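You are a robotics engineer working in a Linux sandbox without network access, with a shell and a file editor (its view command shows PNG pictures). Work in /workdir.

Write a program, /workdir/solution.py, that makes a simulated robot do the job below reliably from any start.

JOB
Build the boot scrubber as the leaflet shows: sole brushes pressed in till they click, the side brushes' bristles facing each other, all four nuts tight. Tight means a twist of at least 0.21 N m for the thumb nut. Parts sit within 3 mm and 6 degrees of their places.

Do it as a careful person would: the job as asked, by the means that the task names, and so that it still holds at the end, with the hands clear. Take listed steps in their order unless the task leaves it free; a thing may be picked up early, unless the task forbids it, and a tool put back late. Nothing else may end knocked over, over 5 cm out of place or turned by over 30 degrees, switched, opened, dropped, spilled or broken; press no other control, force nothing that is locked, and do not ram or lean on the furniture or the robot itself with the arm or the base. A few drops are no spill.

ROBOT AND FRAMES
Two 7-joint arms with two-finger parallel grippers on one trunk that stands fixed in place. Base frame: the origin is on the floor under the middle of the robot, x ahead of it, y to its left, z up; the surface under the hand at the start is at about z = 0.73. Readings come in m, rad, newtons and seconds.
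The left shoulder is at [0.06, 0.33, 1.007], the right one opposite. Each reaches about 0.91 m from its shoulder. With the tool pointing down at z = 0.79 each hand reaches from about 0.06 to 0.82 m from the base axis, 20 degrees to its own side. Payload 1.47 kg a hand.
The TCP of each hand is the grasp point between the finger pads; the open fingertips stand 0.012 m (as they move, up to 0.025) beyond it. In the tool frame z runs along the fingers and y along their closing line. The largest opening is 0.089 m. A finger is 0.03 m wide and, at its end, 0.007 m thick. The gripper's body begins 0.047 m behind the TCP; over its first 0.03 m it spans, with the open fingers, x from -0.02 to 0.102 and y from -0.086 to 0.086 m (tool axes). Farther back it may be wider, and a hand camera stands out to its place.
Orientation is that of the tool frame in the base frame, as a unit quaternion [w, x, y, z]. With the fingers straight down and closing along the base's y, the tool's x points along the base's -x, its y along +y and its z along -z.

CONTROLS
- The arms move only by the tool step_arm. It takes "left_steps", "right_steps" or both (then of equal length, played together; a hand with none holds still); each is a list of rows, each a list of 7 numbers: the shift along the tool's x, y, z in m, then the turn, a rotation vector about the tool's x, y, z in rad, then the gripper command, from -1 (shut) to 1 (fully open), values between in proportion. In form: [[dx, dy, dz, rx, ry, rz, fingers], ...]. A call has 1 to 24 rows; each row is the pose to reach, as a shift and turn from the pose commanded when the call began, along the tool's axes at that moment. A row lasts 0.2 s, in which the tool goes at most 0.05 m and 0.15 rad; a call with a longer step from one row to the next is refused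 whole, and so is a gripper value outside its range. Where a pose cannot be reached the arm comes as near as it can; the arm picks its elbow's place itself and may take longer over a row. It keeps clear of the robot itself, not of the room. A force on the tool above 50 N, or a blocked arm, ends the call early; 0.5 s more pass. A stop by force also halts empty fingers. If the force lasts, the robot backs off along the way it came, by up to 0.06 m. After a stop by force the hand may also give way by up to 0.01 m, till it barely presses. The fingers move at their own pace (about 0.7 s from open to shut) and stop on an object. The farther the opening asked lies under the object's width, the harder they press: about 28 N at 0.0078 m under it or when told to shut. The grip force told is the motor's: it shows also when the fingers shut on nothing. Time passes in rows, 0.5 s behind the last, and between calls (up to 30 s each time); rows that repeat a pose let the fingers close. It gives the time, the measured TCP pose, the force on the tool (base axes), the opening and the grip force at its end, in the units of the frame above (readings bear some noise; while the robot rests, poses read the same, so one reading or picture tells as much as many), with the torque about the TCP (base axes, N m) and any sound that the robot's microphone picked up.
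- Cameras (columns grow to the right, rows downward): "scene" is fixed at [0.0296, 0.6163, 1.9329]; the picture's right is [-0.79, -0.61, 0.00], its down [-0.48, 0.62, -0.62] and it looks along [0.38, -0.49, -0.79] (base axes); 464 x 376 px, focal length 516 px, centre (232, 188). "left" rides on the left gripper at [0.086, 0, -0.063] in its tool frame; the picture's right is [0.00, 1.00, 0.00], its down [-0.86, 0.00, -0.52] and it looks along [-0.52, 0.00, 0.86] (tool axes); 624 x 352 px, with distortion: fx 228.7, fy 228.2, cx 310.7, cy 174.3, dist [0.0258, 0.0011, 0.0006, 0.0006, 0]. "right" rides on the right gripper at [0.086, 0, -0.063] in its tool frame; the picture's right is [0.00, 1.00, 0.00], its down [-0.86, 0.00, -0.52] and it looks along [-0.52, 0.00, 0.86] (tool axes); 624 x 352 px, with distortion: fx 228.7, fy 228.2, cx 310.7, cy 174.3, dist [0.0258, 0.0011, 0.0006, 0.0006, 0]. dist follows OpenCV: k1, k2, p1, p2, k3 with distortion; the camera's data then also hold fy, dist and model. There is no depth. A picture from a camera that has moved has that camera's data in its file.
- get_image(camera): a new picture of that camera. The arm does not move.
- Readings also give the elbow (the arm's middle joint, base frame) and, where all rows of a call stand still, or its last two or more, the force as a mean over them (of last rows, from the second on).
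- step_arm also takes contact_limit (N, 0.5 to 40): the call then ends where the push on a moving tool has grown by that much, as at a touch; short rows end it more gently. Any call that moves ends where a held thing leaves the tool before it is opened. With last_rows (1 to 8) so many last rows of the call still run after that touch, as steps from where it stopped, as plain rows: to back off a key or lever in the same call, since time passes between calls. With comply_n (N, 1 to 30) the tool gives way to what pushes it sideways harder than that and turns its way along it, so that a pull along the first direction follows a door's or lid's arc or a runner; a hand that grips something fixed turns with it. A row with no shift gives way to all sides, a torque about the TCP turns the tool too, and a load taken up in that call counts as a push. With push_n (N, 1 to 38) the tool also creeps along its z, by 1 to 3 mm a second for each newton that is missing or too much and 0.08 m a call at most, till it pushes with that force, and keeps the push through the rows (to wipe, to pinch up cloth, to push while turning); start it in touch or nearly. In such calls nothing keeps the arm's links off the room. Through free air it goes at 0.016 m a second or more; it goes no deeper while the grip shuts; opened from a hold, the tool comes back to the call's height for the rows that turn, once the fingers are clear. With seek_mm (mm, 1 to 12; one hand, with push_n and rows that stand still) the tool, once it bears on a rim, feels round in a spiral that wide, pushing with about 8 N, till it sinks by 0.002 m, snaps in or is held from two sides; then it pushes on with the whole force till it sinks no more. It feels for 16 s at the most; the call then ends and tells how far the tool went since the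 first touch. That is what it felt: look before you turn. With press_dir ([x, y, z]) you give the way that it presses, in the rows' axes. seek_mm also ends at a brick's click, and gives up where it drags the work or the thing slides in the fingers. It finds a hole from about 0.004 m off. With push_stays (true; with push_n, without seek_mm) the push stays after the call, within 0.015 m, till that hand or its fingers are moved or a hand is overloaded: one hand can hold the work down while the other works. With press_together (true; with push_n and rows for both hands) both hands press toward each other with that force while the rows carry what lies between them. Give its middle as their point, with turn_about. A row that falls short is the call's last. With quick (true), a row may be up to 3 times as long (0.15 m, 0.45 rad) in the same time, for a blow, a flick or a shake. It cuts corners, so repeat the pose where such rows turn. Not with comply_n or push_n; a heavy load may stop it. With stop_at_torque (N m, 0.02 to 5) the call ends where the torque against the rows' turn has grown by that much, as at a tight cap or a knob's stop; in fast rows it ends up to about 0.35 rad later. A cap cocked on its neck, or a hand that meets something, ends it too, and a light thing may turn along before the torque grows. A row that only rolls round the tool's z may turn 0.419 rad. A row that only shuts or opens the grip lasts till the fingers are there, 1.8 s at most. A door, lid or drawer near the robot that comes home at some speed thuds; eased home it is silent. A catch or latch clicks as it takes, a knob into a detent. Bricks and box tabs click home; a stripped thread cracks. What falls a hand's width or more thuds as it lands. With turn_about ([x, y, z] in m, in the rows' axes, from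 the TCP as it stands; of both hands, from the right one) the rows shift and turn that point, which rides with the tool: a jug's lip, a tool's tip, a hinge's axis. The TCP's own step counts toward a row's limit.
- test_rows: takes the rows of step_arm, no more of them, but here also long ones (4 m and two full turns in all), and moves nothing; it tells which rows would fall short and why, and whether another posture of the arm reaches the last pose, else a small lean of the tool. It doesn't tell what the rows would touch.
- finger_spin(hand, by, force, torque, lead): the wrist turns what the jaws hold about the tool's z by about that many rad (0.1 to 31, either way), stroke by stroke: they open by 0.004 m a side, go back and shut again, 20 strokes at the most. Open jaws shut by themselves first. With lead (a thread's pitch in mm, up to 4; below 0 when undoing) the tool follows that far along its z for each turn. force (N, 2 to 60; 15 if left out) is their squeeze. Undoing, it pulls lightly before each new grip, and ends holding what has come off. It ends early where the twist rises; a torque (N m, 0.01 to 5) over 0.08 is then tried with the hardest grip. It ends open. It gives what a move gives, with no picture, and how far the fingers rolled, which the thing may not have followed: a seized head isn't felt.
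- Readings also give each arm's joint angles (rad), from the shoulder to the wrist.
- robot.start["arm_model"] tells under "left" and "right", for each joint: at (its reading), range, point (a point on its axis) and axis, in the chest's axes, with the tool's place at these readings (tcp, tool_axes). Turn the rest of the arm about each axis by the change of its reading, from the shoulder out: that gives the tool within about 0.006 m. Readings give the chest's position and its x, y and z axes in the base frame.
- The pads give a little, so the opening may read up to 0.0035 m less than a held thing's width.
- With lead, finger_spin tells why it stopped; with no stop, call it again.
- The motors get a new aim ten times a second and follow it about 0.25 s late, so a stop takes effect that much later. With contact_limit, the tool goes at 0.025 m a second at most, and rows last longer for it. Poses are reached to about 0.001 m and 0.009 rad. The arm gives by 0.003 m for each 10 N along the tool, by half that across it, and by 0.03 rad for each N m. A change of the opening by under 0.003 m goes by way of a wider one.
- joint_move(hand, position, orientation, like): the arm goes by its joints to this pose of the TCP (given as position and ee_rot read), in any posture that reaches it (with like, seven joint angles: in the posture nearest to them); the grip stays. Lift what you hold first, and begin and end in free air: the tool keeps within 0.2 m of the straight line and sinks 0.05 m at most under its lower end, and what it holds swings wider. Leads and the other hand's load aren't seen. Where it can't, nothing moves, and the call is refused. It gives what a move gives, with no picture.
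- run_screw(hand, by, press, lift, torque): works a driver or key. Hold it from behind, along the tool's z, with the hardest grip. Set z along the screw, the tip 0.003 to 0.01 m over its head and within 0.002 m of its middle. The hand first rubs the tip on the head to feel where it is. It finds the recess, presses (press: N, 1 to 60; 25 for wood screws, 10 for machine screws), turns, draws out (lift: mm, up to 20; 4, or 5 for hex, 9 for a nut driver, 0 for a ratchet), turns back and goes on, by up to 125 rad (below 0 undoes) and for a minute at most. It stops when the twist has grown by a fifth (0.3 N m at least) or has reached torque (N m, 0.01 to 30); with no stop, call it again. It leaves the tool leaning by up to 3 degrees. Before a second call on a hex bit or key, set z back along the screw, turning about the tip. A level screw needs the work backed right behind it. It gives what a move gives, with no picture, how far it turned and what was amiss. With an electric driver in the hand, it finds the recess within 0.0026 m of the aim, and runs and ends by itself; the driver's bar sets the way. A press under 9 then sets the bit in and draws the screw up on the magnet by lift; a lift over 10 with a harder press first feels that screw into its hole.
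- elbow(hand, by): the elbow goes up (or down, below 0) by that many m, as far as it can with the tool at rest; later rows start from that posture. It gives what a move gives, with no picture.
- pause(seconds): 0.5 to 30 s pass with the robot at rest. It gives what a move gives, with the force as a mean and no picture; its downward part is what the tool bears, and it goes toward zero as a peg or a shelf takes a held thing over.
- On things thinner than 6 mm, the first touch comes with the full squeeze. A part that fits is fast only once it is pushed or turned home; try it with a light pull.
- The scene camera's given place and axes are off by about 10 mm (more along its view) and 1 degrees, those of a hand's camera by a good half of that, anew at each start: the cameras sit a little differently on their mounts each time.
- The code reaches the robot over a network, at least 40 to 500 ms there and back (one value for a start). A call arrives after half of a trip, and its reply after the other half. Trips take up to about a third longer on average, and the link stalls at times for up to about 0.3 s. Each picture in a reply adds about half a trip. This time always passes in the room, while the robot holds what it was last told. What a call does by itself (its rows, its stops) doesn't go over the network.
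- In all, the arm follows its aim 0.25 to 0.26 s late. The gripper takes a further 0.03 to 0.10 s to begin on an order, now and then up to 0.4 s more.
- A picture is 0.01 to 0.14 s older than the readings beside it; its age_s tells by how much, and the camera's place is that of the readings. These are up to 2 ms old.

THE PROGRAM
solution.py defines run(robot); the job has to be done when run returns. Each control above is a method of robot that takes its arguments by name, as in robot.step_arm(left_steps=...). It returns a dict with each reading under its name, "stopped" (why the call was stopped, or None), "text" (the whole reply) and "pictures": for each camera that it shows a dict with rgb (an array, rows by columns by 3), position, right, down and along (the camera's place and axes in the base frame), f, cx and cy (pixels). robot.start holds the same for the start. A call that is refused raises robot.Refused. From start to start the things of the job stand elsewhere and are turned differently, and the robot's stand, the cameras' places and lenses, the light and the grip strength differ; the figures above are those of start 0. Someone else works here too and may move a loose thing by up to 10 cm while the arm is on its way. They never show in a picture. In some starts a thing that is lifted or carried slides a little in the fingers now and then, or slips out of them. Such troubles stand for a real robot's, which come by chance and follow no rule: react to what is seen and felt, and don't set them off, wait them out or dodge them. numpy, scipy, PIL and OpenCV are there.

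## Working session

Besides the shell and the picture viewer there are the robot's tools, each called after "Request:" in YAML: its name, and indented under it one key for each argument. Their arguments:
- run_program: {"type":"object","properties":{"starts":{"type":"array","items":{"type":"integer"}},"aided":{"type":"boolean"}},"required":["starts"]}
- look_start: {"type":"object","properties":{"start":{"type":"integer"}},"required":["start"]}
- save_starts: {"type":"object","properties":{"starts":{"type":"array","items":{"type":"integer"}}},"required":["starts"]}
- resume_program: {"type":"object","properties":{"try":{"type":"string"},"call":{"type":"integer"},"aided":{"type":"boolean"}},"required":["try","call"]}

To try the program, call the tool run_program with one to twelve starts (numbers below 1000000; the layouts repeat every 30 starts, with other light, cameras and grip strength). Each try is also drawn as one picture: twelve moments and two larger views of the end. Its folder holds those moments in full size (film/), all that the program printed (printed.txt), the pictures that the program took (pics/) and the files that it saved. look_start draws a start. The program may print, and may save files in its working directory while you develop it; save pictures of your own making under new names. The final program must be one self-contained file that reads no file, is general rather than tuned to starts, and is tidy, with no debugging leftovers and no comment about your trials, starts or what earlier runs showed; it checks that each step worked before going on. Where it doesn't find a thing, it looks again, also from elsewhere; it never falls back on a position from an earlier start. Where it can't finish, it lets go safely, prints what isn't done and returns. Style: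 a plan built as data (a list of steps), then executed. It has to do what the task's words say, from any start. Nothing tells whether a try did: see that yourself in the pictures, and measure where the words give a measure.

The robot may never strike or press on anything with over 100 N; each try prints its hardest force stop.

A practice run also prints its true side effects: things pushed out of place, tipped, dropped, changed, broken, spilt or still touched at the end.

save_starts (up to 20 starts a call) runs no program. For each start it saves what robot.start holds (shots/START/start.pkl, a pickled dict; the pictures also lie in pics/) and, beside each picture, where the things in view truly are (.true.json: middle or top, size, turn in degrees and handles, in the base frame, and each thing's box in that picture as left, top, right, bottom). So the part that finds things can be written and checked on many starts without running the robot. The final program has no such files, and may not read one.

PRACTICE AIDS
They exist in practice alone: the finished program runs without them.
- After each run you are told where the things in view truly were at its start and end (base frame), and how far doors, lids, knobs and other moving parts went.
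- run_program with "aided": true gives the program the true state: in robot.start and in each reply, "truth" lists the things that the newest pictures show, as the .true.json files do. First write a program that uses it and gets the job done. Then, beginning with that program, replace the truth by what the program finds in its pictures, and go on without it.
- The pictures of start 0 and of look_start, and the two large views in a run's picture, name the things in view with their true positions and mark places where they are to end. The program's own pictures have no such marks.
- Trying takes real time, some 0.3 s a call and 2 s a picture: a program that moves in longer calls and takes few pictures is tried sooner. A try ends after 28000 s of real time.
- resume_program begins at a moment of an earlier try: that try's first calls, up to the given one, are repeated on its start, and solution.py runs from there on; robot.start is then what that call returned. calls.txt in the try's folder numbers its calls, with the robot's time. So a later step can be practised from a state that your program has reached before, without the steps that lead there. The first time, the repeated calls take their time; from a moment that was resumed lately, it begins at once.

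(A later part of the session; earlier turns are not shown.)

```bash
cd /workdir; cat src/s6_work.py
```

```text
# -------------------------------------------------------------------- moving and looking round

HOVER = STUD_TOP + 0.03
HEADROOM = 0.012
TOUR = [(0.03, 0.10, -1), (-0.08, 0.38, -1), (0.08, 0.31, 1), (-0.2, 0.08, 1), (-0.2, 0.33, 1)]
DETOURS = [(0, 0, 0), (0.07, 0.06, 0.7), (-0.03, -0.06, -0.7)]


def bend(start, goal, via, swivel, timing, count):
    """Poses along two straight legs; the tool turns during the share `timing` of the way."""
    corners = np.array([start[:2, 3], via, goal[:2, 3]])
    knots = np.cumsum(np.r_[0, length(np.diff(corners, axis=0)) + 0.001])
    shares = np.linspace(0, 1, count)
    turns, rest = ramp(shares, *timing)[:, None], turn_of(inverse(start) @ spin(-swivel * Z) @ goal)
    frames = np.tile(np.eye(4), (count, 1, 1))
    frames[:, :2, 3] = np.transpose([np.interp(shares * knots[-1], knots, corner) for corner in corners.T])
    frames[:, :3, :3] = (Rotation.from_rotvec(turns * swivel * Z).as_matrix() @ start[:3, :3]
                         @ Rotation.from_rotvec(turns * rest).as_matrix())
    return frames


class Terrain:
    """A height map of the table, on which everything stands a little wider than it is."""

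    PITCH = 0.003

    def __init__(self, station, solids):
        self.station, self.grid = station, level_grid(np.eye(4), (0, 1.2), span(0.9), 0, self.PITCH)
        self.floor, points = floor_height(station, self.grid), solids.skin(self.PITCH)
        heights = self.floor.copy()
        np.maximum.at(heights, self.cells(points), points[:, 2])
        self.heights = ndimage.maximum_filter(heights, 5)

    def cells(self, points):
        index = np.rint((points[..., :2] - self.grid[0, 0, :2]) / self.PITCH).astype(int)
        return tuple(np.moveaxis(np.clip(index, 0, np.array(self.floor.shape) - 1), -1, 0))

    def skim(self, frames, outline):
        """The poses at the heights at which an outline just clears everything."""
        points = outline @ frames[:, :3, :3].swapaxes(1, 2) + frames[:, None, :3, 3]
        frames[:, 2, 3] += HEADROOM + (self.heights[self.cells(points)] - points[..., 2]).max(1)
        return frames

    def hazard(self, track):
        """How badly a part would fare if it fell on this track: from a height, near the edge, onto others."""
        cells = self.cells(track)
        near_edge = ramp(carry(inverse(self.station), track)[:, 0], -0.02, -0.22)
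        on_others = self.heights[cells] > self.floor[cells] + 0.012
        harm = (track[:, 2] - self.floor[cells]) * (1 + 3 * near_edge + 2 * on_others)
        return length(np.diff(track, axis=0)) @ (harm[1:] + harm[:-1])


class Bench:
    """What is known of the table, and how the arms move over it and look at it."""

    def __init__(self, robot):
        self.robot, self.arms = robot, [Arm(robot, 'left'), Arm(robot, 'right')]
        self.station, self.leaflet, self.done, self.loose = None, Solids(), [], []
        self.parked, self.tours, self.shunned = set(), 0, []

    def built(self):
        return (STUD_SOLIDS + bundle(step.kind.solids.at(step.seat) for step in self.done)).at(self.station)

    def clutter(self, without=None):
        return self.built() + bundle(part.solids for part in self.loose if part is not without)

    def planner(self):
        fixed = (FITTINGS + WALLS).at(self.station) + self.leaflet + self.built()
        return Planner(self.arms, self.station, fixed, self.loose, self.shunned)

    def view(self, arm, reply):
        return View(arm, reply['pictures'][arm.name], bundle(each.solids() for each in self.arms))

    def look(self, arm):
        return self.view(arm, self.robot.get_image(camera=arm.name))

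    def has_room(self, arm, frame, room):
        """Whether the arm reaches a pose with that much room between its hand and the walls."""
        walls = Solids() if self.station is None else WALLS.at(self.station) + self.leaflet
        return clearance(walls, carry(frame, arm.outline())) > room and arm.chain.solve(frame) is not None

    def raised(self, arm, frame, level):
        """A pose within reach over the given one, in which the hand and its load are above a level."""
        frame = shifted(frame, max(0, level - carry(frame, arm.outline())[:, 2].min()) * Z)
        inward = unit((arm.chain.shoulder - frame[:3, 3]) * [1, 1, 0])
        for pull, way, roll in itertools.product((0, 0.01, 0.02, 0.04, 0.07, 0.1, 0.15),
                                                 (inward, Y, -inward, unit(inward + Y)), (0, 0.3, -0.3)):
            target = shifted(frame, pull * way) @ spin(roll * Z)
            if self.has_room(arm, target, 0.025):
                return target
        raise Setback(f'the {arm.name} hand cannot get up from there')

    def rise(self, arm):
        """Goes straight up as far as there is room, and on to the height for travelling."""
        top, lifted = self.raised(arm, arm.aim, HOVER), arm.aim
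        for height in np.arange(top[2, 3] - arm.aim[2, 3], 0.001, -0.01)[::-1]:
            if self.has_room(arm, shifted(arm.aim, height * Z), 0.025):
                lifted = shifted(arm.aim, height * Z)
            elif lifted is not arm.aim:
                break
        for target in (lifted, top):
            if not np.allclose(target, arm.aim, atol=0.002):
                arm.line(target, step=0.02, settle=1)

    def is_free(self, arm, postures):
        """Whether the hand and its load keep clear of everything as the joints pass through postures."""
        obstacles = TRUNK + bundle(other.solids() + other.load() for other in self.arms if other is not arm)
        if self.station is not None:
            obstacles = obstacles + FLOORS.at(self.station) + self.planner().obstacles()
        outline, rooms = arm.outline(), []
        for first, second in itertools.pairwise(postures):
            for angles in np.linspace(first, second, 2 + int(np.abs(second - first).max() / 0.12)):
                frame = arm.chain.forward(angles)[0]
                rooms.append(clearance(obstacles.near(carry(frame, -0.1 * Z), 0.26), carry(frame, outline)))
        return min(rooms) > min(0.022, rooms[0] - 0.004, rooms[-1] - 0.004)

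    def routes(self, arm, target):
        """Lists of poses that end at the target, the more direct ones first."""
        hub = np.array([0.42, arm.side * 0.15, 0])
        yield [target]
        for level, inset in ((HOVER + 0.06, 0), (HOVER + 0.03, 0.1), (HOVER + 0.16, 0), (HOVER + 0.12, 0.16)):
            first, last = (self.raised(arm, shifted(frame, inset * unit((hub - frame[:3, 3]) * [1, 1, 0])), level)
                           for frame in (arm.aim, target))
            yield from ([first, target], [last, target], [first, last, target])
        for yaw in (0, 1.5, -1.5, 2.5):
            yield [first, pose(hub + 1.12 * Z, downward(np.pi + yaw)), last, target]

    def swing(self, arm, target):
        arm.raise_elbow()
        for route in self.routes(arm, target):
            postures = [arm.chain.solve(frame) for frame in route]
            if all(angles is not None for angles in postures) and self.is_free(arm, [arm.angles] + postures):
                self.parked.discard(arm)
                if all(arm.swing(frame, angles) for frame, angles in zip(route, postures)):
                    return
        raise Setback(f'the {arm.name} arm has no free way')

    def park(self, arm):
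        if arm not in self.parked:
            self.swing(arm, arm.rest)
            self.parked.add(arm)

    def travel(self, arm, target):
        for other in self.arms:
            if other is not arm:
                self.park(other)
        self.swing(arm, target)

    def low_ways(self, arm, goal):
        """Lists of poses that skim over the table to above a goal, the least hazardous first."""
        start, outline = arm.aim, arm.outline()
        postures = [arm.chain.solve(frame) for frame in (start, goal)]
        if any(angles is None for angles in postures):
            return
        rough = (postures[1] - postures[0])[[0, 6]] @ np.sign(arm.chain.forward(postures[0])[2][[0, 6], 2])
        swivel = rough + np.angle(complex(*goal[:2, 1]) / complex(*start[:2, 1]) * np.exp(-1j * rough))
        terrain = Terrain(self.station, FITTINGS.at(self.station) + self.leaflet + self.clutter())
        vias = level_grid(self.station, (-0.2, 0.15), span(0.42), 0, 0.04)[..., :2].reshape(-1, 2)
        legs = length(vias - start[:2, 3]) + length(vias - goal[:2, 3])

        def hazard(way):
            frames = terrain.skim(bend(start, goal, way[0], swivel, way[2], 32), outline[::2])
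            return terrain.hazard(np.r_[[start], frames, [goal]][:, :3] @ np.r_[arm.held.middle, 1])

        ways = [(via, leg, timing) for via, leg in zip(vias, legs) if leg < legs.min() + 0.3
                for timing in ((0, 0.5), (0.1, 0.9), (0.5, 1))]
        for via, leg, timing in sorted(ways, key=hazard)[:120]:
            count = 4 + int(max(leg / 0.008, (abs(swivel) + angle(start[:3, 2], goal[:3, 2])) / np.ptp(timing) / 0.07))
            frames = terrain.skim(bend(start, goal, via, swivel, timing, count), outline)
            frames[:, 2, 3] = ndimage.minimum_filter1d(ndimage.maximum_filter1d(frames[:, 2, 3], 7), 5)
            frames[-1, 2, 3] = max(frames[-1, 2, 3], goal[2, 3])
            yield frames

    def can_follow(self, arm, frames):
        """Whether the arm gets through a list of poses, while its elbow drifts aside as it will."""
        chain, angles = arm.chain, arm.angles
        obstacles = WALLS.at(self.station) + bundle(other.solids() for other in self.arms if other is not arm)
        for frame in frames:
            angles = chain.approach(angles, frame, may_swivel=True)
            if (angles is None or chain.room(angles) < 0.1 or abs(angles[Chain.SWIVEL]) > 1.3
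                    or not 0.13 < chain.stretch(frame) < 0.642 or clearance(obstacles, chain.forearm(angles)) < 0.08
                    or clearance(obstacles + TRUNK, carry(frame, HAND_SKIN)) < 0.004):
                return False
        return True

    def ferry(self, arm, goal):
        """Carries a part to above a goal, low over the table so that it cannot fall far."""
        for way in self.low_ways(arm, goal):
            frames = [between(first, second, share) for first, second in itertools.pairwise([arm.aim, *way])
                      for count in [1 + int(length(second[:3, 3] - first[:3, 3]) / 0.04)]
                      for share in np.arange(1, count + 1) / count]
            if self.can_follow(arm, frames):
                arm.follow(frames, touch=8)
                return arm.raise_elbow()
        self.rise(arm)
        self.travel(arm, self.raised(arm, goal, HOVER))

    def looks(self, arm, stops):
        """Pictures from poses given as x, y, z, yaw and pitch, each drawn in to where the arm reaches."""
        views, shoulder = [], arm.chain.shoulder[:2]
        if arm.opening < OPEN:
            arm.grip(OPEN)
        for x, y, z, yaw, pitch in stops:
            outward = [x, y] - shoulder
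            place = shoulder + unit(outward) * np.clip(length(outward), 0.27, 0.62 if pitch else 0.66)
            with contextlib.suppress(Setback):
                self.travel(arm, self.raised(arm, pose([*place, z], downward(yaw, pitch)), HOVER))
                views.append(self.look(arm))
        return views

    def circle_base(self, arm):
        x, y = self.station[:2, 3]
        bearing = np.arctan2(y - arm.chain.shoulder[1], x - arm.chain.shoulder[0])
        return self.looks(arm, [(x, y, 0.93, bearing + arm.side * (0.6 + 1.7 * k), 0) for k in range(4)])

    def tour(self, arm):
        """Pictures of the arm's half of the table, from other places on each round."""
        ahead, aside, swivel = DETOURS[self.tours % len(DETOURS)]
        return self.looks(arm, [(*carry(self.station, [x + ahead, arm.side * (y + aside), 1.0]),
                                 arm.side * (facing * np.pi / 2 + swivel), 0.3) for x, y, facing in TOUR])

    def find_station(self, views):
        """Finds the base, calibrates both cameras on it and finds all the parts."""
        for arm in self.arms:
            arm.gain = white_balance([view for view in views if view.arm is arm])
        self.station = find_plate(views)
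        if self.station is None:
            raise Setback("the scrubber's base is not in sight")
        self.leaflet = LEAFLET.grown(0.04).at(self.station @ leaflet_frame(0.205, 0, 0))
        stations, survey = [], []
        for arm in self.arms:
            close, wide = self.circle_base(arm), self.tour(arm)
            if min(len(close), len(wide)) < 3:
                raise Setback(f'the {arm.name} camera could not be brought over the base')
            stations.append(calibrate(arm, close, wide + [view for view in views if view.arm is arm], self.station))
            survey += close + wide
        if length(stations[0][:3, 3] - stations[1][:3, 3]) > 0.002:
            raise Setback('the two cameras disagree about the base')
        self.station = between(*stations, 0.5)
        self.leaflet = find_leaflet(survey, self.station)
        self.find_loose(survey)

    def follow_station(self, views):
        """Moves the station's frame where the pictures show that the base has been pushed."""
        others = self.clutter() + bundle(arm.load() for arm in self.arms)
        stays, moved = (fit(views, BASE_EDGES, self.station, PLATE * Z, ON_FLOOR, reaches, others=others)
                        for reaches in ((), (0.005, 0.003, 0.002, 0.001)))
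        if moved[1] > max(0.45, stays[1] + 0.1) and moved[2] > 30:
            self.station = moved[0]

    def find_loose(self, views):
        """Brings the list of loose parts up to date."""
        built = self.built()
        for kind in KINDS:
            count = kind.count - sum(step.kind is kind for step in self.done)
            known = [confirmed(part, views, self.station, built) for part in self.loose if part.kind is kind]
            if sum(part.score > 0.55 for part in known) != count:
                known = find_parts(kind, count, views, self.station, built)
            self.loose = [part for part in self.loose if part.kind is not kind] + known

    def survey(self):
        self.tours += 1
        views = [view for arm in self.arms for view in self.tour(arm)]
        self.follow_station(views)
        return views


# ---------------------------------------------------------------------------------- the work

NEARLY_THERE = stiffness_of([0.004, 0.004, 0.0005, 0.01, 0.01, 0.03])
IN_HAND = [0.003, 0.0004, 0.004, 0.003, 0.02, 0.004]
SLACK = 0.008  # how far a part may have slid in the fingers unseen
NUDGES = [0.0007 * np.array([x, y, 0]) for x, y in sorted(
    itertools.product(range(-2, 3), repeat=2), key=lambda nudge: np.hypot(*nudge))][:13]
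TWIST, THREAD_PITCH = 0.3, 1.25
ROUNDS = 8


class Job(Bench):
    """Carries out the steps of the plan."""

    def begin(self):
        views = [self.view(arm, self.robot.start) for arm in self.arms]
        for attempt in range(4):
            try:
                return self.find_station(views)
            except Setback as setback:
                print(f'Looking again: {setback}.')
                self.tours += 1
                views = [view for arm in self.arms for view in self.looks(
                    arm, [(0.45, arm.side * y, 1.12, attempt + arm.side * np.pi / 2, 0) for y in (0.05, 0.3)])]
        raise Setback("the scrubber's base was not found")

    def grab(self, move, tool):
        """Goes along the fingers to a pose and shuts them on the part; else it draws back."""
        arm, name, outlook = move.arm, move.part.kind.name, move.arm.aim
        arm.move = move
        if not (arm.line(tool @ pose(-0.035 * Z), step=0.005, touch=6) and arm.line(arm.exact(tool), step=0.004, touch=6)):
            arm.line(outlook, step=0.01)
            raise Setback(f'the fingers met something on their way to the {name}')
        arm.grip(0)
        if not arm.holds():
            arm.grip(move.opening)
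            arm.line(outlook, step=0.01)
            raise Setback(f'the fingers did not close on the {name}')
        lag = (inverse(arm.pose) @ tool)[:3, 3] * [1, 0, 1]
        arm.held = Part(move.part.kind, pose(lag) @ inverse(move.grasp.tool))

    def take(self, move):
        arm, kind = move.arm, move.part.kind
        outlook = move.hold @ move.grasp.tool @ pose(-LOOK_BACK * Z)
        self.travel(arm, self.raised(arm, outlook, HOVER))
        arm.opening = move.opening
        arm.line(outlook, settle=3)
        view = self.look(arm)
        seen = Part(kind, move.hold).refit([view], NEARLY_THERE, (0.004, 0.003, 0.002, 0.0015),
                                           self.clutter(without=move.part))
        if seen.score < 0.35:
            raise Setback(f'the {kind.name} is not where it was seen')
        if kind is BAR and seen.is_toppled and bluntness(view, seen, 0.0) > 1.05 * bluntness(view, seen, 0.048):
            move.part.pose = seen.pose @ pose(2 * BAR.middle, turn(np.pi * Y))
            raise Setback('the mud bar has its chamfered edge on the other side')
        self.grab(move, seen.pose @ move.grasp.tool)
        self.loose.remove(move.part)

    def hand_over(self, giver, move):
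        """Passes the part to the other arm, whose move this is."""
        self.bring(giver, move.hold, 0.0)
        tool, taker = giver.pose @ giver.held.pose @ move.grasp.tool, move.arm
        taker.grip(move.opening)
        self.swing(taker, tool @ pose(-LOOK_BACK * Z))
        self.grab(move, tool)
        self.let_go(giver)
        giver.line(giver.aim @ pose(-LOOK_BACK * Z), step=0.01)
        self.park(giver)

    def regard(self, arm):
        """Takes a picture to see whether the part has slid in the fingers, and returns it."""
        view, kind = self.look(arm), arm.held.kind
        frame, score, _ = max((fit([view], kind.close_edges, view.tool @ shifted(arm.held.pose, slide * Z), kind.middle,
                                   stiffness_of(IN_HAND, view.tool[:3, :3]), (0.003, 0.002, 0.0015, 0.001), kind.solids)
                               for slide in either_way(0.005)), key=lambda result: result[1])
        if score < 0.25:
            raise Setback(f'the {kind.name} sits askew in the fingers')
        shift = carry(inverse(view.tool) @ frame, kind.middle) - arm.held.middle
        has_slid = abs(shift[2]) > 0.0035 and kind is not BAR
        arm.held = Part(kind, shifted(arm.held.pose, has_slid * shift * [1, 0, 1]), score)
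        return view

    def bring(self, arm, goal, height):
        """Carries the held part to some height over a goal."""
        self.ferry(arm, arm.tool_for(goal, height))
        arm.line(arm.tool_for(goal, height), step=0.004, settle=1, touch=3)
        if not arm.holds():
            raise Setback(f'the {arm.held.kind.name} is no longer in the fingers')

    def let_go(self, arm):
        arm.grip(arm.move.grasp.width + 0.0065)
        arm.held = None

    def set_aside(self, arm, place, goal):
        self.bring(arm, goal, HEADROOM)
        arm.sink(HEADROOM + SLACK)
        self.let_go(arm)
        self.loose.append(Part(place.kind, place.pose))
        self.rise(arm)

    def seek_in(self, arm, goal):
        """Lowers a part, the robot feeling round for the way wherever it catches. Tells whether it went in."""
        kind = arm.held.kind
        for reach in (3, 3, 5):
            arm.sink(arm.height_over(goal) + SLACK)
            if kind is SLEEVE and arm.height_over(goal) < SLACK:
                return True
            arm.press(20 if kind is SOLE else 6, seek=reach)
            if kind is SOLE and not arm.heard_click and arm.height_over(goal) < 0.006:
                arm.press(28)
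            if arm.heard_click if kind is SOLE else arm.height_over(goal) < 0.0035:
                return True
            arm.line(shifted(arm.aim, 0.003 * Z), step=0.003)
        return False

    def nudge_in(self, arm, goal):
        """Lowers a part, trying a little to one side or another wherever it catches. Tells whether it went in."""
        for nudge in NUDGES[:1] + NUDGES + NUDGES[:9]:
            arm.line(arm.exact(arm.tool_for(shifted(goal, nudge), arm.height_over(goal))), step=0.001, touch=3)
            arm.sink(arm.height_over(goal) + SLACK)
            if arm.height_over(goal) < SLACK:
                return True
            arm.line(shifted(arm.aim, 0.003 * Z), step=0.003)
        return False

    def insert(self, arm, step, goal):
        goal, above = inverse(self.station) @ goal, step.rise - step.proud + HEADROOM
        self.bring(arm, self.station @ goal, above)
        for _ in range(2):
            self.follow_station([self.regard(arm)])
            arm.line(arm.tool_for(self.station @ goal, above), step=0.002, touch=3)
            arm.line(arm.exact(arm.tool_for(self.station @ goal, above - 0.005)), step=0.0015, touch=3)
            if (self.nudge_in if step.kind in (BAR, SIDE) else self.seek_in)(arm, self.station @ goal):
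                return self.let_go(arm)
            arm.line(shifted(arm.aim, (above - arm.height_over(self.station @ goal)) * Z), step=0.004, settle=1)
        raise Setback(f'the {step.kind.name} does not go in')

    def on_seat(self, step, views):
        """How far above its seat the pictures show the step's part, or None if it is not there."""
        seat = self.station @ step.seat
        spreads = stiffness_of([0.0008, 0.0008, 0.003, 0.02, 0.02, 0.02])
        part = max((Part(step.kind, shifted(seat, height * Z)).refit(views, spreads, (0.003, 0.002, 0.0015), self.clutter())
                    for height in np.arange(0, 1.6 * step.proud + 0.001, 0.004)), key=lambda part: part.score)
        x, y, height = part.middle - carry(seat, step.kind.middle)
        is_there = np.hypot(x, y) < 0.003 and part.tilt < 0.1 and abs(height) < 0.0025 + 1.6 * step.proud
        return height if is_there and part.score > (0.28 if step.kind is NUT else 0.42) else None

    def tighten(self, step, arm=None):
        """Runs a nut down its stud and tightens it, starting from any arm unless one is there."""
        seat, grasp = self.station @ step.seat, GRASPS[NUT][0]
        if arm is None:
            arm, frame = self.planner().spinner(Part(NUT, seat), grasp)
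            self.travel(arm, shifted(frame @ grasp.tool, LOOK_BACK * Z))
            arm.grip(grasp.width + 0.016)
        is_tight = False
        for _ in range(8):
            height = self.on_seat(step, [self.look(arm)])
            if height is None:
                raise Setback('the thumb nut is not on its stud')
            if is_tight and height < 0.0015:
                return self.rise(arm)
            facing = downward(np.arctan2(-arm.pose[1, 0], -arm.pose[0, 0]))
            arm.opening = grasp.width + 0.012
            arm.line(arm.exact(pose(carry(seat, grasp.tool[:3, 3] + max(height, 0) * Z), facing)), step=0.004, settle=1)
            is_tight = 'twist' in arm.call('finger_spin', hand=arm.name, by=16, torque=TWIST, lead=THREAD_PITCH)
            arm.aim, arm.opening = arm.pose.copy(), arm.gap
        raise Setback('the thumb nut does not run down')

    @contextlib.contextmanager
    def trying(self, tool, arm):
        """Remembers a pose of the tool at which something went wrong, so that the next try differs."""
        self.shunned.append((arm, tool))
        yield
        self.shunned.pop()

    def advance(self, step):
        """Makes the next move toward a step. Tells whether that completes it."""
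        self.free_hands()
        move = self.planner().choose(step)
        with self.trying(move.hold @ move.grasp.tool, move.arm):
            self.take(move)
        if move.onward:
            self.hand_over(move.arm, move.onward)
            move = move.onward
        with self.trying(move.goal @ move.grasp.tool, move.arm):
            if not move.is_final:
                self.set_aside(move.arm, move.place, move.goal)
                return False
            self.insert(move.arm, step, move.goal)
        if step.kind is NUT:
            self.tighten(step, move.arm)
        else:
            self.rise(move.arm)
            if self.on_seat(step, [self.look(move.arm)]) is None:
                raise Setback(f'the {step.kind.name} is not seen in its place')
        return True

    def free_hands(self):
        """Brings both hands up, after setting aside what they still hold."""
        for arm in self.arms:
            if not (arm.held and arm.holds()):
                arm.held = None
                self.rise(arm)
        for arm in self.arms:
            if arm.held:
                self.park(next(other for other in self.arms if other is not arm))
                self.set_aside(arm, *self.planner().shelter(arm))

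    def take_stock(self, step):
        """Looks everything over. Tells whether the step is complete after all."""
        self.free_hands()
        views = self.survey()
        is_there = self.on_seat(step, best_views(views, carry(self.station, step.seat[:3, 3]), 4)) is not None
        if is_there and (step.kind is not SOLE or any(arm.heard_click for arm in self.arms)):
            self.done.append(step)
            self.find_loose(views)
            self.done.pop()
            if step.kind is NUT:
                self.tighten(step)
            return True
        self.find_loose(views)
        return False

    def carry_out(self, step):
        for arm in self.arms:
            arm.heard_click = False
        for action in (self.advance, self.take_stock) * ROUNDS:
            try:
                if action(step):
                    return self.done.append(step)
            except Setback as setback:
                print(f'Setback with the {step.text}: {setback}.')
        raise Setback(f'the {step.text} failed again and again')

    def leave(self):
        with contextlib.suppress(Setback):
            self.free_hands()
        for arm in self.arms:
            with contextlib.suppress(Setback):
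                self.park(arm)


def run(robot):
    job = Job(robot)
    try:
        job.begin()
        for step in PLAN:
            job.carry_out(step)
    except Setback as setback:
        print(f'Stopped: {setback}.')
    job.leave()
    missing = [step.text for step in PLAN if step not in job.done]
    print('Not done: ' + '; '.join(missing) + '.' if missing else 'The boot scrubber is built.')
```

```bash
cd /workdir; cat src/s5_plan.py
```

```text
# --------------------------------------------------------------------------------- the plan

@dataclass(eq=False)
class Step:
    text: str
    kind: Kind
    seat: np.ndarray    # the part's final pose in the station's frame
    rise: float         # how far above that it meets the walls or the studs
    proud: float = 0.0  # how far above it the part is let go, to be screwed down


def seat_at(x, y, height, yaw=0.0):
    return pose([x, y, PLATE + height], turn(yaw * Z))


def corner(x, y):
    return ('far ' if x > 0 else 'near ') + ('left' if y > 0 else 'right')


PLAN = (
    [Step(f'sole brush in the {name} pocket', SOLE, seat_at(POCKETS[index], 0, 0, np.pi / 2), 0.008)
     for name, index in (('far', 2), ('near', 0), ('middle', 1))]
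    + [Step(f'mud bar in the {name} slot', BAR, seat_at(x, 0, 0, np.pi / 2), 0.020)
       for name, x in zip(('near', 'far'), SLOTS)]
    + [Step(f'sleeve on the {corner(x, y)} stud', SLEEVE, seat_at(x, y, 0), 0.099) for x, y in STUDS]
    + [Step(f'{name} side brush on its studs', SIDE, seat_at(0, y, 0.045, yaw), 0.054)
       for name, y, yaw in (('left', 0.092, np.pi), ('right', -0.092, 0.0))]
    + [Step(f'thumb nut tight on the {corner(x, y)} stud', NUT, seat_at(x, y, 0.085), 0.014, 0.008) for x, y in STUDS])


# ----------------------------------------------------------------------------------- grasps

@dataclass(eq=False)
class Grasp:
    tool: np.ndarray  # in the part's frame
    width: float
    pitch: float
    cost: float
    is_straight: bool


def grasps_of(kind, width, height, depths, offsets, pitches, yaws=(0.0,), rolls=(0.0,)):
    """Ways to pinch a part at some height over its middle, the fingertips reaching `depth` past that point."""
    grasps = []
    for depth, offset, pitch, yaw, roll in itertools.product(depths, offsets, pitches, yaws, rolls):
        along, aside = (0, offset) if kind.is_round else (offset, 0)
        tool = (pose(kind.middle, turn(roll * X)) @ pose([along, 0, height], downward(yaw, pitch))
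                @ pose([aside, 0, depth - fingertip(width)]))
        cost = 100 * (depths[0] - depth) + (60 if kind.is_round else 20) * abs(offset) + 2 * abs(pitch)
        if kind.solids.distance(carry(tool, HAND_SKIN)).min() > 0.004:
            grasps.append(Grasp(tool, width, pitch, cost + 0.1 * (pitch < 0), pitch == 0 and aside == 0))
    return sorted(grasps, key=lambda grasp: grasp.cost)


def either_way(*values):
    return [0.0] + [sign * value for value in values for sign in (1, -1)]


GRASPS = {
    SOLE: grasps_of(SOLE, 0.036, -0.008, (0.008, 0.003), either_way(0.006, 0.012, 0.025), either_way(0.15, 0.3)),
    BAR: grasps_of(BAR, 0.006, 0.012, (0.010, 0.001), either_way(0.02), either_way(0.2, 0.4)),
    SLEEVE: grasps_of(SLEEVE, 0.02, 0.0165, (0.007, 0.003), either_way(0.008), either_way(0.25, 0.5, 0.8, 1.0, 1.5)),
    SIDE: grasps_of(SIDE, 0.051, 0.008, (0.010, 0.004), either_way(0.02, 0.04), either_way(0.2), (0.0, np.pi)),
    NUT: grasps_of(NUT, 0.029, 0.0025, (0.0065, 0.004), either_way(0.008),
                   either_way(0.3, 0.6, 0.8, 1.0, 1.25, 1.5, 1.85))}
GRASPS[NUT] += grasps_of(NUT, 0.029, 0.0025, (0.0,), either_way(0.008, 0.011), either_way(2.5, 2.65)[1:])
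# For the long parts when they have toppled over.
SIDEWAYS = {
    SOLE: grasps_of(SOLE, 0.04, 0.008, (0.008,), either_way(0.04), (0.0,), (0.0, np.pi), [np.pi / 2]),
    BAR: grasps_of(BAR, 0.048, 0.0, (0.0017, 0.0), either_way(0.04, 0.052), (0.0,), (0.0, np.pi), [np.pi / 2]),
    SIDE: grasps_of(SIDE, 0.04, -0.004, (0.008,), either_way(0.04), (0.0,), (0.0, np.pi), span(np.pi / 2))}
LOOK_BACK = 0.07


def alike(kind, frame):
    """The poses in which the part fills the same place."""
    count = 12 if kind.is_round else 1 if kind is SIDE else 2
    frames = [frame @ spin(2 * np.pi * k / count * Z) for k in range(count)]
    if kind is SLEEVE and abs(frame[2, 2]) < 0.7:
        frames += [each @ pose(2 * kind.middle, turn(np.pi * Y)) for each in frames]
    return frames


def attitude_of(part):
    """The way a part is set down when it is only to be moved: upright, or on its side as it lies."""
    if not part.is_toppled:
        return np.eye(3)
    return turn(np.pi / 2 * (Y if part.kind.is_round else X * np.sign(part.pose[2, 1])))


def grasps_for(part):
    return SIDEWAYS[part.kind] if part.is_toppled and not part.kind.is_round else GRASPS[part.kind]


def set_down(place, grasp):
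    """The poses in which a part may be let go at a place. A nut may lean there, since it topples onto its boss."""
    lean = np.clip(grasp.pitch, -1.05, 1.05) - grasp.pitch
    if place.kind is not NUT or place.is_toppled or not lean:
        return alike(place.kind, place.pose)
    lowest = min(carry(spin(lean * Y), NUT.skin)[:, 2].min(),
                 carry(spin(lean * Y) @ grasp.tool, finger_skin(grasp.width))[:, 2].min() - 0.002)
    return [frame @ shifted(spin(lean * Y), -lowest * Z) for frame in alike(NUT, place.pose)]


@dataclass(eq=False)
class Move:
    """An arm takes a part with a grasp and brings it to a place."""
    arm: Arm
    part: Part
    hold: np.ndarray  # the part's pose, among those alike, to which the grasp refers
    grasp: Grasp
    opening: float
    place: Part
    goal: np.ndarray  # the part's pose when it is let go
    is_final: bool
    cost: float
    onward: object = None  # the other arm's move, if that takes the part over in the air


class Planner:
    """Chooses the part, the arm and the grasp for a step, by way of a free spot if need be."""

    def __init__(self, arms, station, fixed, loose, shunned):
        self.arms, self.station, self.fixed, self.loose = arms, station, fixed, loose
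        self.floors, self.shunned, self.known = FLOORS.at(station), shunned, {}

    def obstacles(self, without=None):
        return self.fixed + TRUNK + bundle(part.solids for part in self.loose if part is not without)

    def stance(self, arm, tool, width, obstacles, away, rooms):
        """The cost of gripping at a pose and the room to leave beside each finger, or None.

        The hand must also be able to draw back by the shift `away`.
        """
        stretches = [arm.chain.stretch(frame) for frame in (tool, shifted(tool, away))]
        if min(stretches) < 0.14 or max(stretches) > 0.64 or tool[2, 2] > -0.45:
            return None
        if any(length(carry(tool, -0.2 * Z)[:2] - other.rest[:2, 3]) < 0.15 for other in self.arms if other is not arm):
            return None
        obstacles, shut = obstacles.near(tool[:3, 3], 0.32), carry(tool, finger_skin(width))
        body = carry(tool, HAND_SKIN)
        if clearance(self.floors, np.r_[shut, body]) < 0.0012:
            return None
        close = obstacles.near(tool[:3, 3], 0.13)
        free = min(clearance(obstacles, body) - 0.002, clearance(close, shut))
        if free < 0.0015:
            return None
        best = None
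        for room in rooms:
            opened = carry(tool, finger_skin(min(width + 2 * room, OPEN)))
            left = min(free, clearance(close, opened), clearance(self.floors, opened) + 0.006)
            if len(rooms) > 1:
                left = min(left, room)
            if best and left <= best[0]:
                continue
            best = left, room
            if left >= 0.008:
                break
        if best[0] < 0.0015 or clearance(obstacles, body + away) < 0.0035:
            return None
        for frame in (tool, shifted(tool, away)):
            angles = arm.chain.solve(frame, 0.12)
            if angles is None or clearance(self.fixed, arm.chain.forearm(angles)) < 0.06:
                return None
        strain = ramp(max(stretches), 0.58, 0.64) + ramp(min(stretches), 0.22, 0.14)
        mishaps = sum(other is arm and length(frame[:3, 3] - tool[:3, 3]) < 0.02
                      and length(turn_of(inverse(frame) @ tool)) < 0.7 for other, frame in self.shunned)
        return 2 * ramp(best[0], 0.008, 0.0015) ** 2 + 0.5 * strain + mishaps ** 2, best[1]

    def best_stance(self, arm, grasp, frames, obstacles, away, rooms):
        """The cheapest stance among like poses of a part: its cost, its room and that pose."""
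        def outlook(frame):
            tool = frame @ grasp.tool
            return 0.15 * (1 + tool[:2, 0] @ unit(self.station[:2, 3] - tool[:2, 3] + 1e-6))

        best = None
        for frame in sorted(frames, key=outlook):
            if best and outlook(frame) >= best[0]:
                break
            tool = frame @ grasp.tool
            shift = -LOOK_BACK * tool[:3, 2] if away is None else away
            stance = self.stance(arm, tool, grasp.width, obstacles, shift, rooms)
            if stance and (not best or stance[0] + outlook(frame) < best[0]):
                best = stance[0] + outlook(frame), stance[1], frame
        return best

    def taking(self, arm, grasp, part, lifted):
        key = arm, grasp, part
            self.known[key] = self.best_stance(arm, grasp, alike(part.kind, part.pose), self.obstacles(lifted),
                                               None, (0.012, 0.008, 0.0055, 0.004, 0.003))

    def leaving(self, arm, grasp, place, rise, lifted):
        key = arm, grasp, place, rise
            self.known[key] = self.best_stance(arm, grasp, set_down(place, grasp), self.obstacles(lifted),
                                               (rise + 0.014) * Z, (0.003,))

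    def move(self, part, place, rise, is_final, lifted, limit=np.inf):
        """The cheapest way to bring a part to a place in one go, or None."""
        best = None
        for grasp, arm in itertools.product(grasps_for(part), self.arms):
            if grasp.cost + 0.2 >= limit:
                break
            if is_final and part.kind is NUT and not grasp.is_straight:
                continue
            if max(length(thing.middle[:2] - arm.chain.shoulder[:2]) for thing in (part, place)) > 0.85:
                continue
            start = self.taking(arm, grasp, part, lifted)
            end = start and grasp.cost + start[0] < limit and self.leaving(arm, grasp, place, rise, lifted)
            if end and grasp.cost + start[0] + end[0] < limit:
                limit = grasp.cost + start[0] + end[0]
                best = Move(arm, part, start[2], grasp, grasp.width + 2 * start[1], place, end[2], is_final, limit)
        return best

    def meeting(self, giver, first, taker, second):
        """A pose in the air at which one arm can take a part from the other, or None."""
        reaching = carry(second.tool, np.r_[HAND_SKIN, finger_skin(second.width + 0.024)])
        if clearance((HAND + fingers(first.width + 0.01)).at(first.tool), reaching) < 0.016:
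            return None
        down, across = unit(first.tool[:3, 2] + second.tool[:3, 2]), unit(first.tool[:3, 2] - second.tool[:3, 2])
        level = np.c_[giver.side * X, -giver.side * Y, -Z] @ np.array([np.cross(across, down), across, down])
        for y, x, yaw in itertools.product(either_way(0.1), (0.5, 0.42, 0.58), either_way(0.4, 0.8)):
            frame = pose([x, y, STUD_TOP + 0.09], turn(yaw * Z) @ level) @ pose(-first.tool[:3, 3])
            if all(self.stance(arm, frame @ grasp.tool, grasp.width, self.obstacles().grown(0.015),
                               -LOOK_BACK * (frame @ grasp.tool)[:3, 2], (0.012,))
                   for arm, grasp in ((giver, first), (taker, second))):
                return frame
        return None

    def relay(self, part, seat, rise):
        """A way to right a toppled part, by handing it from one arm to the other; or None."""
        pairs = itertools.product(SIDEWAYS.get(part.kind, []), GRASPS[part.kind], itertools.permutations(self.arms))
        for first, second, (giver, taker) in sorted(pairs, key=lambda pair: pair[0].cost + pair[1].cost):
            start = self.taking(giver, first, part, part)
            end = start and self.leaving(taker, second, seat, rise, part)
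            frame = self.meeting(giver, first, taker, second) if end else None
            if frame is not None:
                place = Part(part.kind, frame)
                onward = Move(taker, place, frame, second, second.width + 0.024, seat, end[2], True, 0.0)
                return Move(giver, part, start[2], first, first.width + 2 * start[1], place, frame, False, 0.0, onward)
        return None

    def free_spots(self, kind, attitude=np.eye(3)):
        """Places on the board for a part, those that both arms reach well coming first."""
        obstacles, spots = self.obstacles(), []
        lying = pose(rotation=attitude) @ pose(-kind.middle)
        lying = shifted(lying, -carry(lying, kind.skin)[:, 2].min() * Z)
        yaws = np.pi / 2 * np.arange(4 if kind is SIDE or attitude[2, 2] < 0.5 else 1 if kind.is_round else 2)
        for x, y, yaw in itertools.product((-0.176, -0.13, -0.07, 0.0, 0.07), np.arange(-0.39, 0.4, 0.03), yaws):
            frame = self.station @ pose([x, y, BOARD], turn(yaw * Z)) @ lying
            points = carry(frame, kind.skin[::3])
            rim = points + 0.008 * unit((points - carry(frame, kind.middle)) * [1, 1, 0])
            if (floor_height(self.station, rim) == BOARD).all():
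                room = clearance(obstacles.near(frame[:3, 3], 0.16), points)
                if room > 0.012:
                    reach = [length(frame[:2, 3] - arm.chain.shoulder[:2]) for arm in self.arms]
                    cost = max(reach) + 0.3 * ramp(room, 0.05, 0.012) + 0.3 * ramp(min(reach), 0.33, 0.23)
                    spots.append((cost, Part(kind, frame)))
        return [spot for _, spot in sorted(spots, key=lambda entry: entry[0])[:30]]

    def make_room(self, parts):
        """Shifts one of the parts just as it lies, or else one of their neighbours, to a free spot."""
        def nearness(other):
            return min(clearance(part.solids, carry(other.pose, other.kind.skin)) for part in parts)

        for part in sorted(self.loose, key=nearness)[:len(parts) + 3]:
            for spot in self.free_spots(part.kind, attitude_of(part)):
                move = self.move(part, spot, 0.0, False, part)
                if move:
                    return move
        return None

    def shelter(self, arm):
        """A free spot for the part that an arm holds, and the part's pose when it is let go there."""
        source = arm.move.part
        for spot in self.free_spots(source.kind) + self.free_spots(source.kind, attitude_of(source)):
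            stance = self.leaving(arm, arm.move.grasp, spot, 0.0, None)
            if stance:
                return spot, stance[2]
        return source, arm.move.hold

    def spinner(self, nut, grasp):
        """The arm that is best placed to turn a nut, and the nut's pose as it is to be gripped."""
        stances = [(stance[0], arm, stance[2]) for arm in self.arms
                   for stance in [self.leaving(arm, grasp, nut, LOOK_BACK, None)] if stance]
        if not stances:
            raise Setback('no hand can get at the thumb nut')
        return min(stances, key=lambda stance: stance[0])[1:]

    def choose(self, step):
        parts = [part for part in self.loose if part.kind is step.kind]
        if not parts:
            raise Setback(f'no loose {step.kind.name} is in sight')
        seat, rise, best = Part(step.kind, shifted(self.station @ step.seat, step.proud * Z)), step.rise - step.proud, None
        for part in parts:
            best = self.move(part, seat, rise, True, part, best.cost if best else np.inf) or best
        limit = best.cost - 1.5 if best else np.inf
        for spot, part in itertools.product(self.free_spots(step.kind) if limit > 1.5 else [], parts):
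            move = self.move(part, spot, 0.0, False, part, limit)
            onward = move and self.move(spot, seat, rise, True, None, limit - move.cost)
            if onward:
                best, limit = move, move.cost + onward.cost - 0.5
        for part in parts:
            best = best or self.relay(part, seat, rise)
        best = best or self.make_room(parts)
        if not best:
            raise Setback(f'no hand can get at a {step.kind.name}')
        return best
```

```bash
cd /workdir; cat src/s4_parts.py; cat src/dev_rec.py; cat build.py; cat ed.py
```

```text
# ------------------------------------------------------------------------ finding the parts

def is_red(rgb):
    red, green, _, total = channels(rgb)
    return ramp((red - green) / total, 0.16, 0.22) * ramp(red, 95, 125)


def is_brown(rgb):
    red, green, _, total = channels(rgb)
    return ramp((red - green) / total, 0.04, 0.08) * ramp(green, 75, 55) * ramp(red, 135, 110)


def is_black(rgb):
    red, green, blue, total = channels(rgb)
    return ramp(total, 200, 140) * ramp(np.abs(red - blue) / total, 0.12, 0.07) * ramp((green - red) / total, 0.07, 0.04)


def is_wood(rgb):
    return ramp(rgb[..., 0] - rgb[..., 2], 20, 120)


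def is_white(rgb):
    red, _, blue, total = channels(rgb)
    return ramp(rgb.min(-1), 110, 150) * ramp(np.abs(red - blue) / total, 0.09, 0.05)


@dataclass(eq=False)
class Sign:
    """A patch of colour that gives a part away, and the ways in which the part may rest there."""
    kind: Kind
    test: object
    patch: Solids
    spot: tuple
    height: float
    rests: list
    least: float


def rests(rolls, turns):
    return [turn(2 * np.pi * k / turns * Z) @ turn(np.radians(roll) * X) for roll in rolls for k in range(turns)]


def strip(half_length, half_width):
    return box(span(half_length), span(half_width), span(1))


SIGNS = [
    Sign(SOLE, is_brown, strip(0.057, 0.016), (0, 0, 0.029), 0.028, rests([0], 1) + rests([90], 2), 0.3),
    Sign(SIDE, is_black, strip(0.085, 0.012), (0, 0.025, 0.02), 0.025, rests([0, 90], 2), 0.15),
    Sign(SIDE, is_wood, strip(0.095, 0.013), (0, 0, 0.04), 0.04, rests([0], 2), 0.1),
    Sign(BAR, is_white, strip(0.07, 0.003), (0, 0, 0.047), 0.047, rests([0], 1), 0.3),
    Sign(BAR, is_white, strip(0.07, 0.024), (0, 0.003, 0.024), 0.008, rests([90, 70], 1) + rests([110], 1), 0.3),
    Sign(SLEEVE, is_white, cylinder(0.01, span(1)), (0, 0, 0.045), 0.045, rests([0], 1), 0.25),
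    Sign(SLEEVE, is_white, strip(0.0225, 0.007), (0, 0, 0.0225), 0.016, [turn(np.pi / 2 * Y)], 0.25),
    Sign(NUT, is_red, cylinder(0.013, span(1)), (0, 0, 0.0105), 0.012, rests([0, 180], 1) + rests([25], 6) + rests([65, 90], 10), 0.15)]
PERCHES = (0.0, 0.02, 0.04, 0.06, 0.08, 0.1)  # how far above the floor a part may have come to rest
ON_FLOOR = stiffness_of([0.01, 0.01, 1e-6, 1e-6, 1e-6, 0.1])


@dataclass(eq=False)
class Part:
    kind: Kind
    pose: np.ndarray
    score: float = 0.0

    @property
    def middle(self):
        return carry(self.pose, self.kind.middle)

    @property
    def solids(self):
        return self.kind.solids.at(self.pose)

    @property
    def tilt(self):
        return angle(self.pose[:3, 2], Z)

    @property
    def is_toppled(self):
        return self.tilt > 0.9

    def refit(self, views, stiffness, reaches, others):
        kind = self.kind
        frame, score, _ = fit(views, kind.lying_edges if self.is_toppled else kind.edges, self.pose, kind.middle,
                              stiffness, reaches, kind.solids, others.near(self.middle, 0.2))
        return Part(kind, frame, score * (0.75 + 0.25 * bristles_shown(frame, views)) if kind is SIDE else score)


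def bristles_shown(frame, views):
    """How well the pictures show black where a side brush in this pose has its bristles."""
    points, shares = carry(frame, np.linspace([-0.07, 0.03, 0.02], [0.07, 0.03, 0.02], 15)), []
    for view in views:
        pixels, seen = view.project(points)
        seen &= ~(view.blockers + SIDE_BLOCK.at(frame)).hide(view.camera[:3, 3], points)
        shares.extend(is_black(view.colours(pixels[None]))[0][seen])
    return ramp(np.mean(shares), 0, 0.4) if shares else 0.5


def bluntness(view, bar, height):
    """How widely the picture smears the long edge at some height of a bar that lies flat."""
    across = np.linspace(-0.004, 0.004, 33)
    points = carry(bar.pose, [[[x, 0.003 * np.sign(bar.pose[2, 1]), height + z] for z in across]
                              for x in np.linspace(-0.06, 0.06, 60)])
    pixels, seen = view.project(points)
    seen = seen.all(1) & ~view.blockers.hide(view.camera[:3, 3], points[:, 0])
    change = np.abs(np.diff(view.colours(pixels), axis=1)).sum(2)[seen] ** 2
    return np.median(change.sum(1) / change.max(1)) if seen.any() else np.nan


def floor_height(station, points):
    local = carry(inverse(station), points)
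    height = np.full(local.shape[:-1], TABLE)
    for (xs, ys), level in ((BOARD_SPAN, BOARD), (PLATE_SPAN, PLATE)):
        height[(local[..., 0] > xs[0]) & (local[..., 0] < xs[1]) & (np.abs(local[..., 1]) < ys[1])] = level
    return height


def best_views(views, point, count):
    """The nearest pictures that show a point."""
    showing = [view for view in views if view.project(point[None])[1][0]
               and not view.blockers.hide(view.camera[:3, 3], point[None])[0]]
    return sorted(showing, key=lambda view: length(view.camera[:3, 3] - point))[:count]


def spots_of(sign, views, station, perch):
    """Frames under the places where the sign shows best, if it stands on a perch of some height."""
    pitch, reach = 0.002, sign.patch.halves[0, 0] + 0.014
    grid = level_grid(np.eye(4), (-0.29, 0.4), span(0.62), 0, ZOOM * pitch)
    points = carry(station, grid)
    points[..., 2] = floor_height(station, points) + perch + sign.height
    yaws = [0.0] if sign.patch.rounds[0] else np.arange(36) * np.pi / 36
    inner, outer = sign.patch, sign.patch.grown(0.008)
    share = np.prod(inner.halves[0, :2]) / np.prod(outer.halves[0, :2])
    score, frame = best_match(consensus(views, points, sign.test), grid, {
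        yaw: (stencil(inner, yaw, reach, pitch) - stencil(outer, yaw, reach, pitch)) / (1 - share) for yaw in yaws})
    cells = finer(grid)
    for _ in range(sign.kind.count + 6):
        if score.max() < sign.least:
            break
        found = frame(peak(score))
        yield shifted(station @ found, (floor_height(np.eye(4), found[:3, 3]) + perch) * Z)
        score[outer.at(found).grown(0.004).distance(cells.reshape(-1, 3)).reshape(score.shape) < 0] = 0


def identify(sign, spot, views, station, others):
    """The part in that pose which explains the pictures of a spot best."""
    kind, views = sign.kind, best_views(views, carry(spot, sign.height * Z), 6)
    if not views:
        return Part(kind, spot)
    loose = stiffness_of([0.002, 0.002, 0.001] + [0.1 if kind.is_round else 0.015] * 3)
    guesses = []
    for rest in sign.rests:
        frame = spot @ pose(rotation=rest) @ pose(-np.array(sign.spot))
        guess = Part(kind, shifted(frame, (spot[2, 3] - carry(frame, kind.skin)[:, 2].min()) * Z))
        guesses.append(guess.refit(views, loose, (0.008, 0.005, 0.003), others))
        if kind.is_round and guesses[-1].score > 0.75:
            break
    guesses.sort(key=lambda guess: -guess.score)
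    if guesses[0].score < 0.15:
        return guesses[0]
    if not kind.is_round and guesses[0].score < 0.7:
        guesses[1:1] = [Part(kind, guesses[0].pose @ pose(shift * X)) for shift in span(0.018)]
    best = max((guess.refit(views, loose, (0.005, 0.003, 0.003, 0.002, 0.0015), others) for guess in guesses[:3]),
               key=lambda guess: guess.score)
    return settled(best, views, station, others)


def settled(part, views, station, others):
    """The part laid squarely on its floor, unless the pictures show that it leans or rests on something."""
    if part.kind is NUT and part.tilt < 0.16 and part.pose[2, 3] < floor_height(station, part.middle) - 0.0028:
        # Its knob is too low to be standing on the boss.
        part = Part(NUT, part.pose @ pose(0.021 * Z, turn(np.pi * Y))).refit(views, ON_FLOOR, (0.002,), others)
    kind, up = part.kind, part.pose[:3, 2]
    if kind.is_round:
        across = unit(np.cross(Z, up)) if abs(up[2]) < 0.995 else station[:3, 1]
        across = unit(across - up * (across @ up))
        part = Part(kind, pose(part.pose[:3, 3], np.c_[np.cross(across, up), across, up]), part.score)
    top = max((sign * axis for axis in part.pose[:3, :3].T for sign in (1, -1)), key=lambda axis: axis[2])
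    level = twisted(part.pose, np.r_[0, 0, 0, angle(top, Z) * unit(np.cross(top, Z))], part.middle)
    points = carry(level, kind.skin)
    gap = (points[:, 2] - floor_height(station, points)).min()
    if angle(top, Z) > (0.16 if kind.is_round else 0.06) or gap > 0.004:
        return part
    level = Part(kind, shifted(level, -gap * (gap > -0.004) * Z)).refit(views, ON_FLOOR, (0.003, 0.002, 0.0015), others)
    return level if level.score > part.score - 0.1 else part


def confirmed(part, views, station, others):
    """A part seen earlier, fitted afresh to new pictures."""
    views = best_views(views, part.middle, 6)
    if not views:
        return Part(part.kind, part.pose)
    loose = stiffness_of([0.002, 0.002, 0.001, 0.02, 0.02, 0.02])
    return settled(part.refit(views, loose, (0.004, 0.003, 0.002, 0.0015), others), views, station, others)


def overlap(first, second):
    points = np.r_[carry(second.pose, second.kind.skin), second.solids.frames[:, :3, 3]]
    return clearance(first.solids, points) < -0.003 or length(first.middle - second.middle) < 0.012


def find_parts(kind, count, views, station, others):
    """Up to `count` parts of a kind that are not among the `others`, the best seen first."""
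    found = []
    spots = ((sign, spot) for perch in PERCHES for sign in SIGNS if sign.kind is kind
             for spot in spots_of(sign, views, station, perch))
    for sign, spot in spots if count else ():
        taken = others + bundle(part.solids for part in found if part.score > 0.6)
        if clearance(taken, carry(spot, [0.8 * sign.height * Z])) > 0:
            part = identify(sign, spot, views, station, others)
            rivals = [other for other in found if overlap(other, part)]
            if part.score > max([0.4] + [rival.score for rival in rivals]) and clearance(others, part.middle[None]) > 0:
                found = [other for other in found if other not in rivals] + [part]
        if sum(part.score > 0.6 for part in found) >= count:
            break
    return sorted(found, key=lambda part: -part.score)[:count]


def leaflet_frame(x, y, yaw):
    return pose([x, y, TABLE], turn(yaw * Z) @ turn(LEAFLET_LEAN * Y))


def find_leaflet(views, station):
    """The leaflet that stands behind the base, from the white margins of its foot and sides."""
    def margins(out):
        half = LEAFLET_WIDTH / 2
        return ([[0, y, -out] for y in np.linspace(-half, half, 14)[1:-1]]
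                + [[0, y, z] for y in span(half + out) for z in np.linspace(0.02, 0.2, 8)])

    frames = np.array([station @ leaflet_frame(*place) for place in itertools.product(
        np.arange(0.17, 0.25, 0.008), np.arange(-0.08, 0.081, 0.008), np.arange(-0.24, 0.25, 0.03))])
    points = np.array(margins(-0.006) + margins(0.006)) @ frames[:, :3, :3].swapaxes(1, 2) + frames[:, None, :3, 3]
    score = 0
    for view in views:
        pixels, seen = view.project(points)
        inside, outside = np.split(ramp(view.colours(pixels).min(-1), 90, 150), 2, axis=1)
        score = score + ((inside - outside) * np.logical_and(*np.split(seen, 2, axis=1))).sum(1)
    return LEAFLET.at(frames[score.argmax()])


# ---- development only: records all calls
import pickle, time, traceback
np.set_printoptions(suppress=True, linewidth=200, precision=4)
CAP = 3200
class Rec:
    def __init__(s, robot):
        s.r = robot; s.start = robot.start; s.Refused = robot.Refused; s.log = []; s.t0 = time.time(); s.clock = 0; s.n = 0
        s.add('start', {}, robot.start)
    def add(s, name, kw, rep):
        rep = dict(rep); pics = {}; rep['aim'] = s.__dict__.get('aim')
        for k, p in (rep.get('pictures') or {}).items():
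            p = dict(p); p['rgb'] = cv2.imencode('.png', np.asarray(p['rgb']))[1]; pics[k] = p
        rep['pictures'] = pics; s.log.append((name, kw, rep, time.time() - s.t0)); s.clock = rep.get('clock', s.clock)
    def note(s, *a): s.log.append(('note', a, {}, time.time() - s.t0))
    def save(s):
        good = []
        for e in s.log:
            try: pickle.dumps(e); good.append(e)
            except Exception: print('unpicklable', e[0], str(e[1])[:40])
        pickle.dump(good, open('rec.pkl', 'wb'))
    def __getattr__(s, name):
        def f(**kw):
            s.n += 1
            if s.clock > CAP: raise RuntimeError('cap')
            try: rep = getattr(s.r, name)(**kw)
            except s.Refused as e:
                s.log.append((name, kw, {'refused': str(e), 'pictures': {}}, time.time() - s.t0)); raise
            s.add(name, kw, rep); return rep
        return f
def plain(x):
    if isinstance(x, Part): return ('part', x.kind.name, x.pose, x.score)
    if isinstance(x, Step): return ('step', PLAN.index(x))
    if isinstance(x, Arm): return x.name
    if isinstance(x, Move): return ('move', x.arm.name, plain(x.part), x.hold, x.grasp.tool, x.opening, x.goal, x.is_final, x.cost, plain(x.onward))
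    if isinstance(x, View): return 'view'
    if isinstance(x, Kind): return x.name
    if isinstance(x, (list, tuple)): return [plain(y) for y in x]
    return x if x is None or isinstance(x, (np.ndarray, np.generic, int, float, str)) else type(x).__name__
def state(j):
    return dict(station=j.station, leaflet=j.leaflet.frames, done=[PLAN.index(x) for x in j.done], loose=plain(j.loose), clock=j.robot.clock, n=j.robot.n,
                arms=[dict(mount=a.mount, bias=a.bias, gain=a.gain, held=plain(a.held), pose=a.pose, aim=a.aim, gap=a.gap, click=a.heard_click) for a in j.arms])
def traced(cls, name):
    f = getattr(cls, name)
    def g(self, *a, **k):
        self.robot.note('>' + name, plain(a), state(self))
        try: r = f(self, *a, **k)
        except Setback as e:
            self.robot.note('!' + name, str(e), state(self)); raise
        self.robot.note('<' + name, plain(r), state(self)); return r
    setattr(cls, name, g)
for _n in 'find_station find_loose follow_station survey circle_base tour'.split(): traced(Bench, _n)
for _n in 'take hand_over bring regard set_aside seek_in nudge_in insert on_seat tighten take_stock carry_out'.split(): traced(Job, _n)
_rows = Arm.rows
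def rows(self, targets, **o):
    self.robot.aim = targets[-1]; return _rows(self, targets, **o)
Arm.rows = rows
_run = run
def run(robot):
    rec = Rec(robot)
    try: _run(rec)
    except Exception: print(traceback.format_exc()[-300:] if rec.clock <= CAP else 'CAP')
    finally: rec.save(); print('clock', rec.clock, 'wall', round(time.time() - rec.t0))
import sys
core=['s1_geometry','s2_vision','s3_arm','s4_parts','s5_plan','s6_work']
import os
def text(names): return ''.join(open(f'/workdir/src/{n}.py').read() for n in names if os.path.exists(f'/workdir/src/{n}.py'))
open('/workdir/core.py','w').write(text(core))
if __name__=='__main__' and len(sys.argv)>1:
    open('/workdir/solution.py','w').write(text(core+[a for a in sys.argv[1:] if a!='final']))
def sub(p,pairs):
    s=open(p).read()
    for a,b in pairs:
        assert s.count(a)==1,(p,a,s.count(a))
        s=s.replace(a,b)
    open(p,'w').write(s)
```

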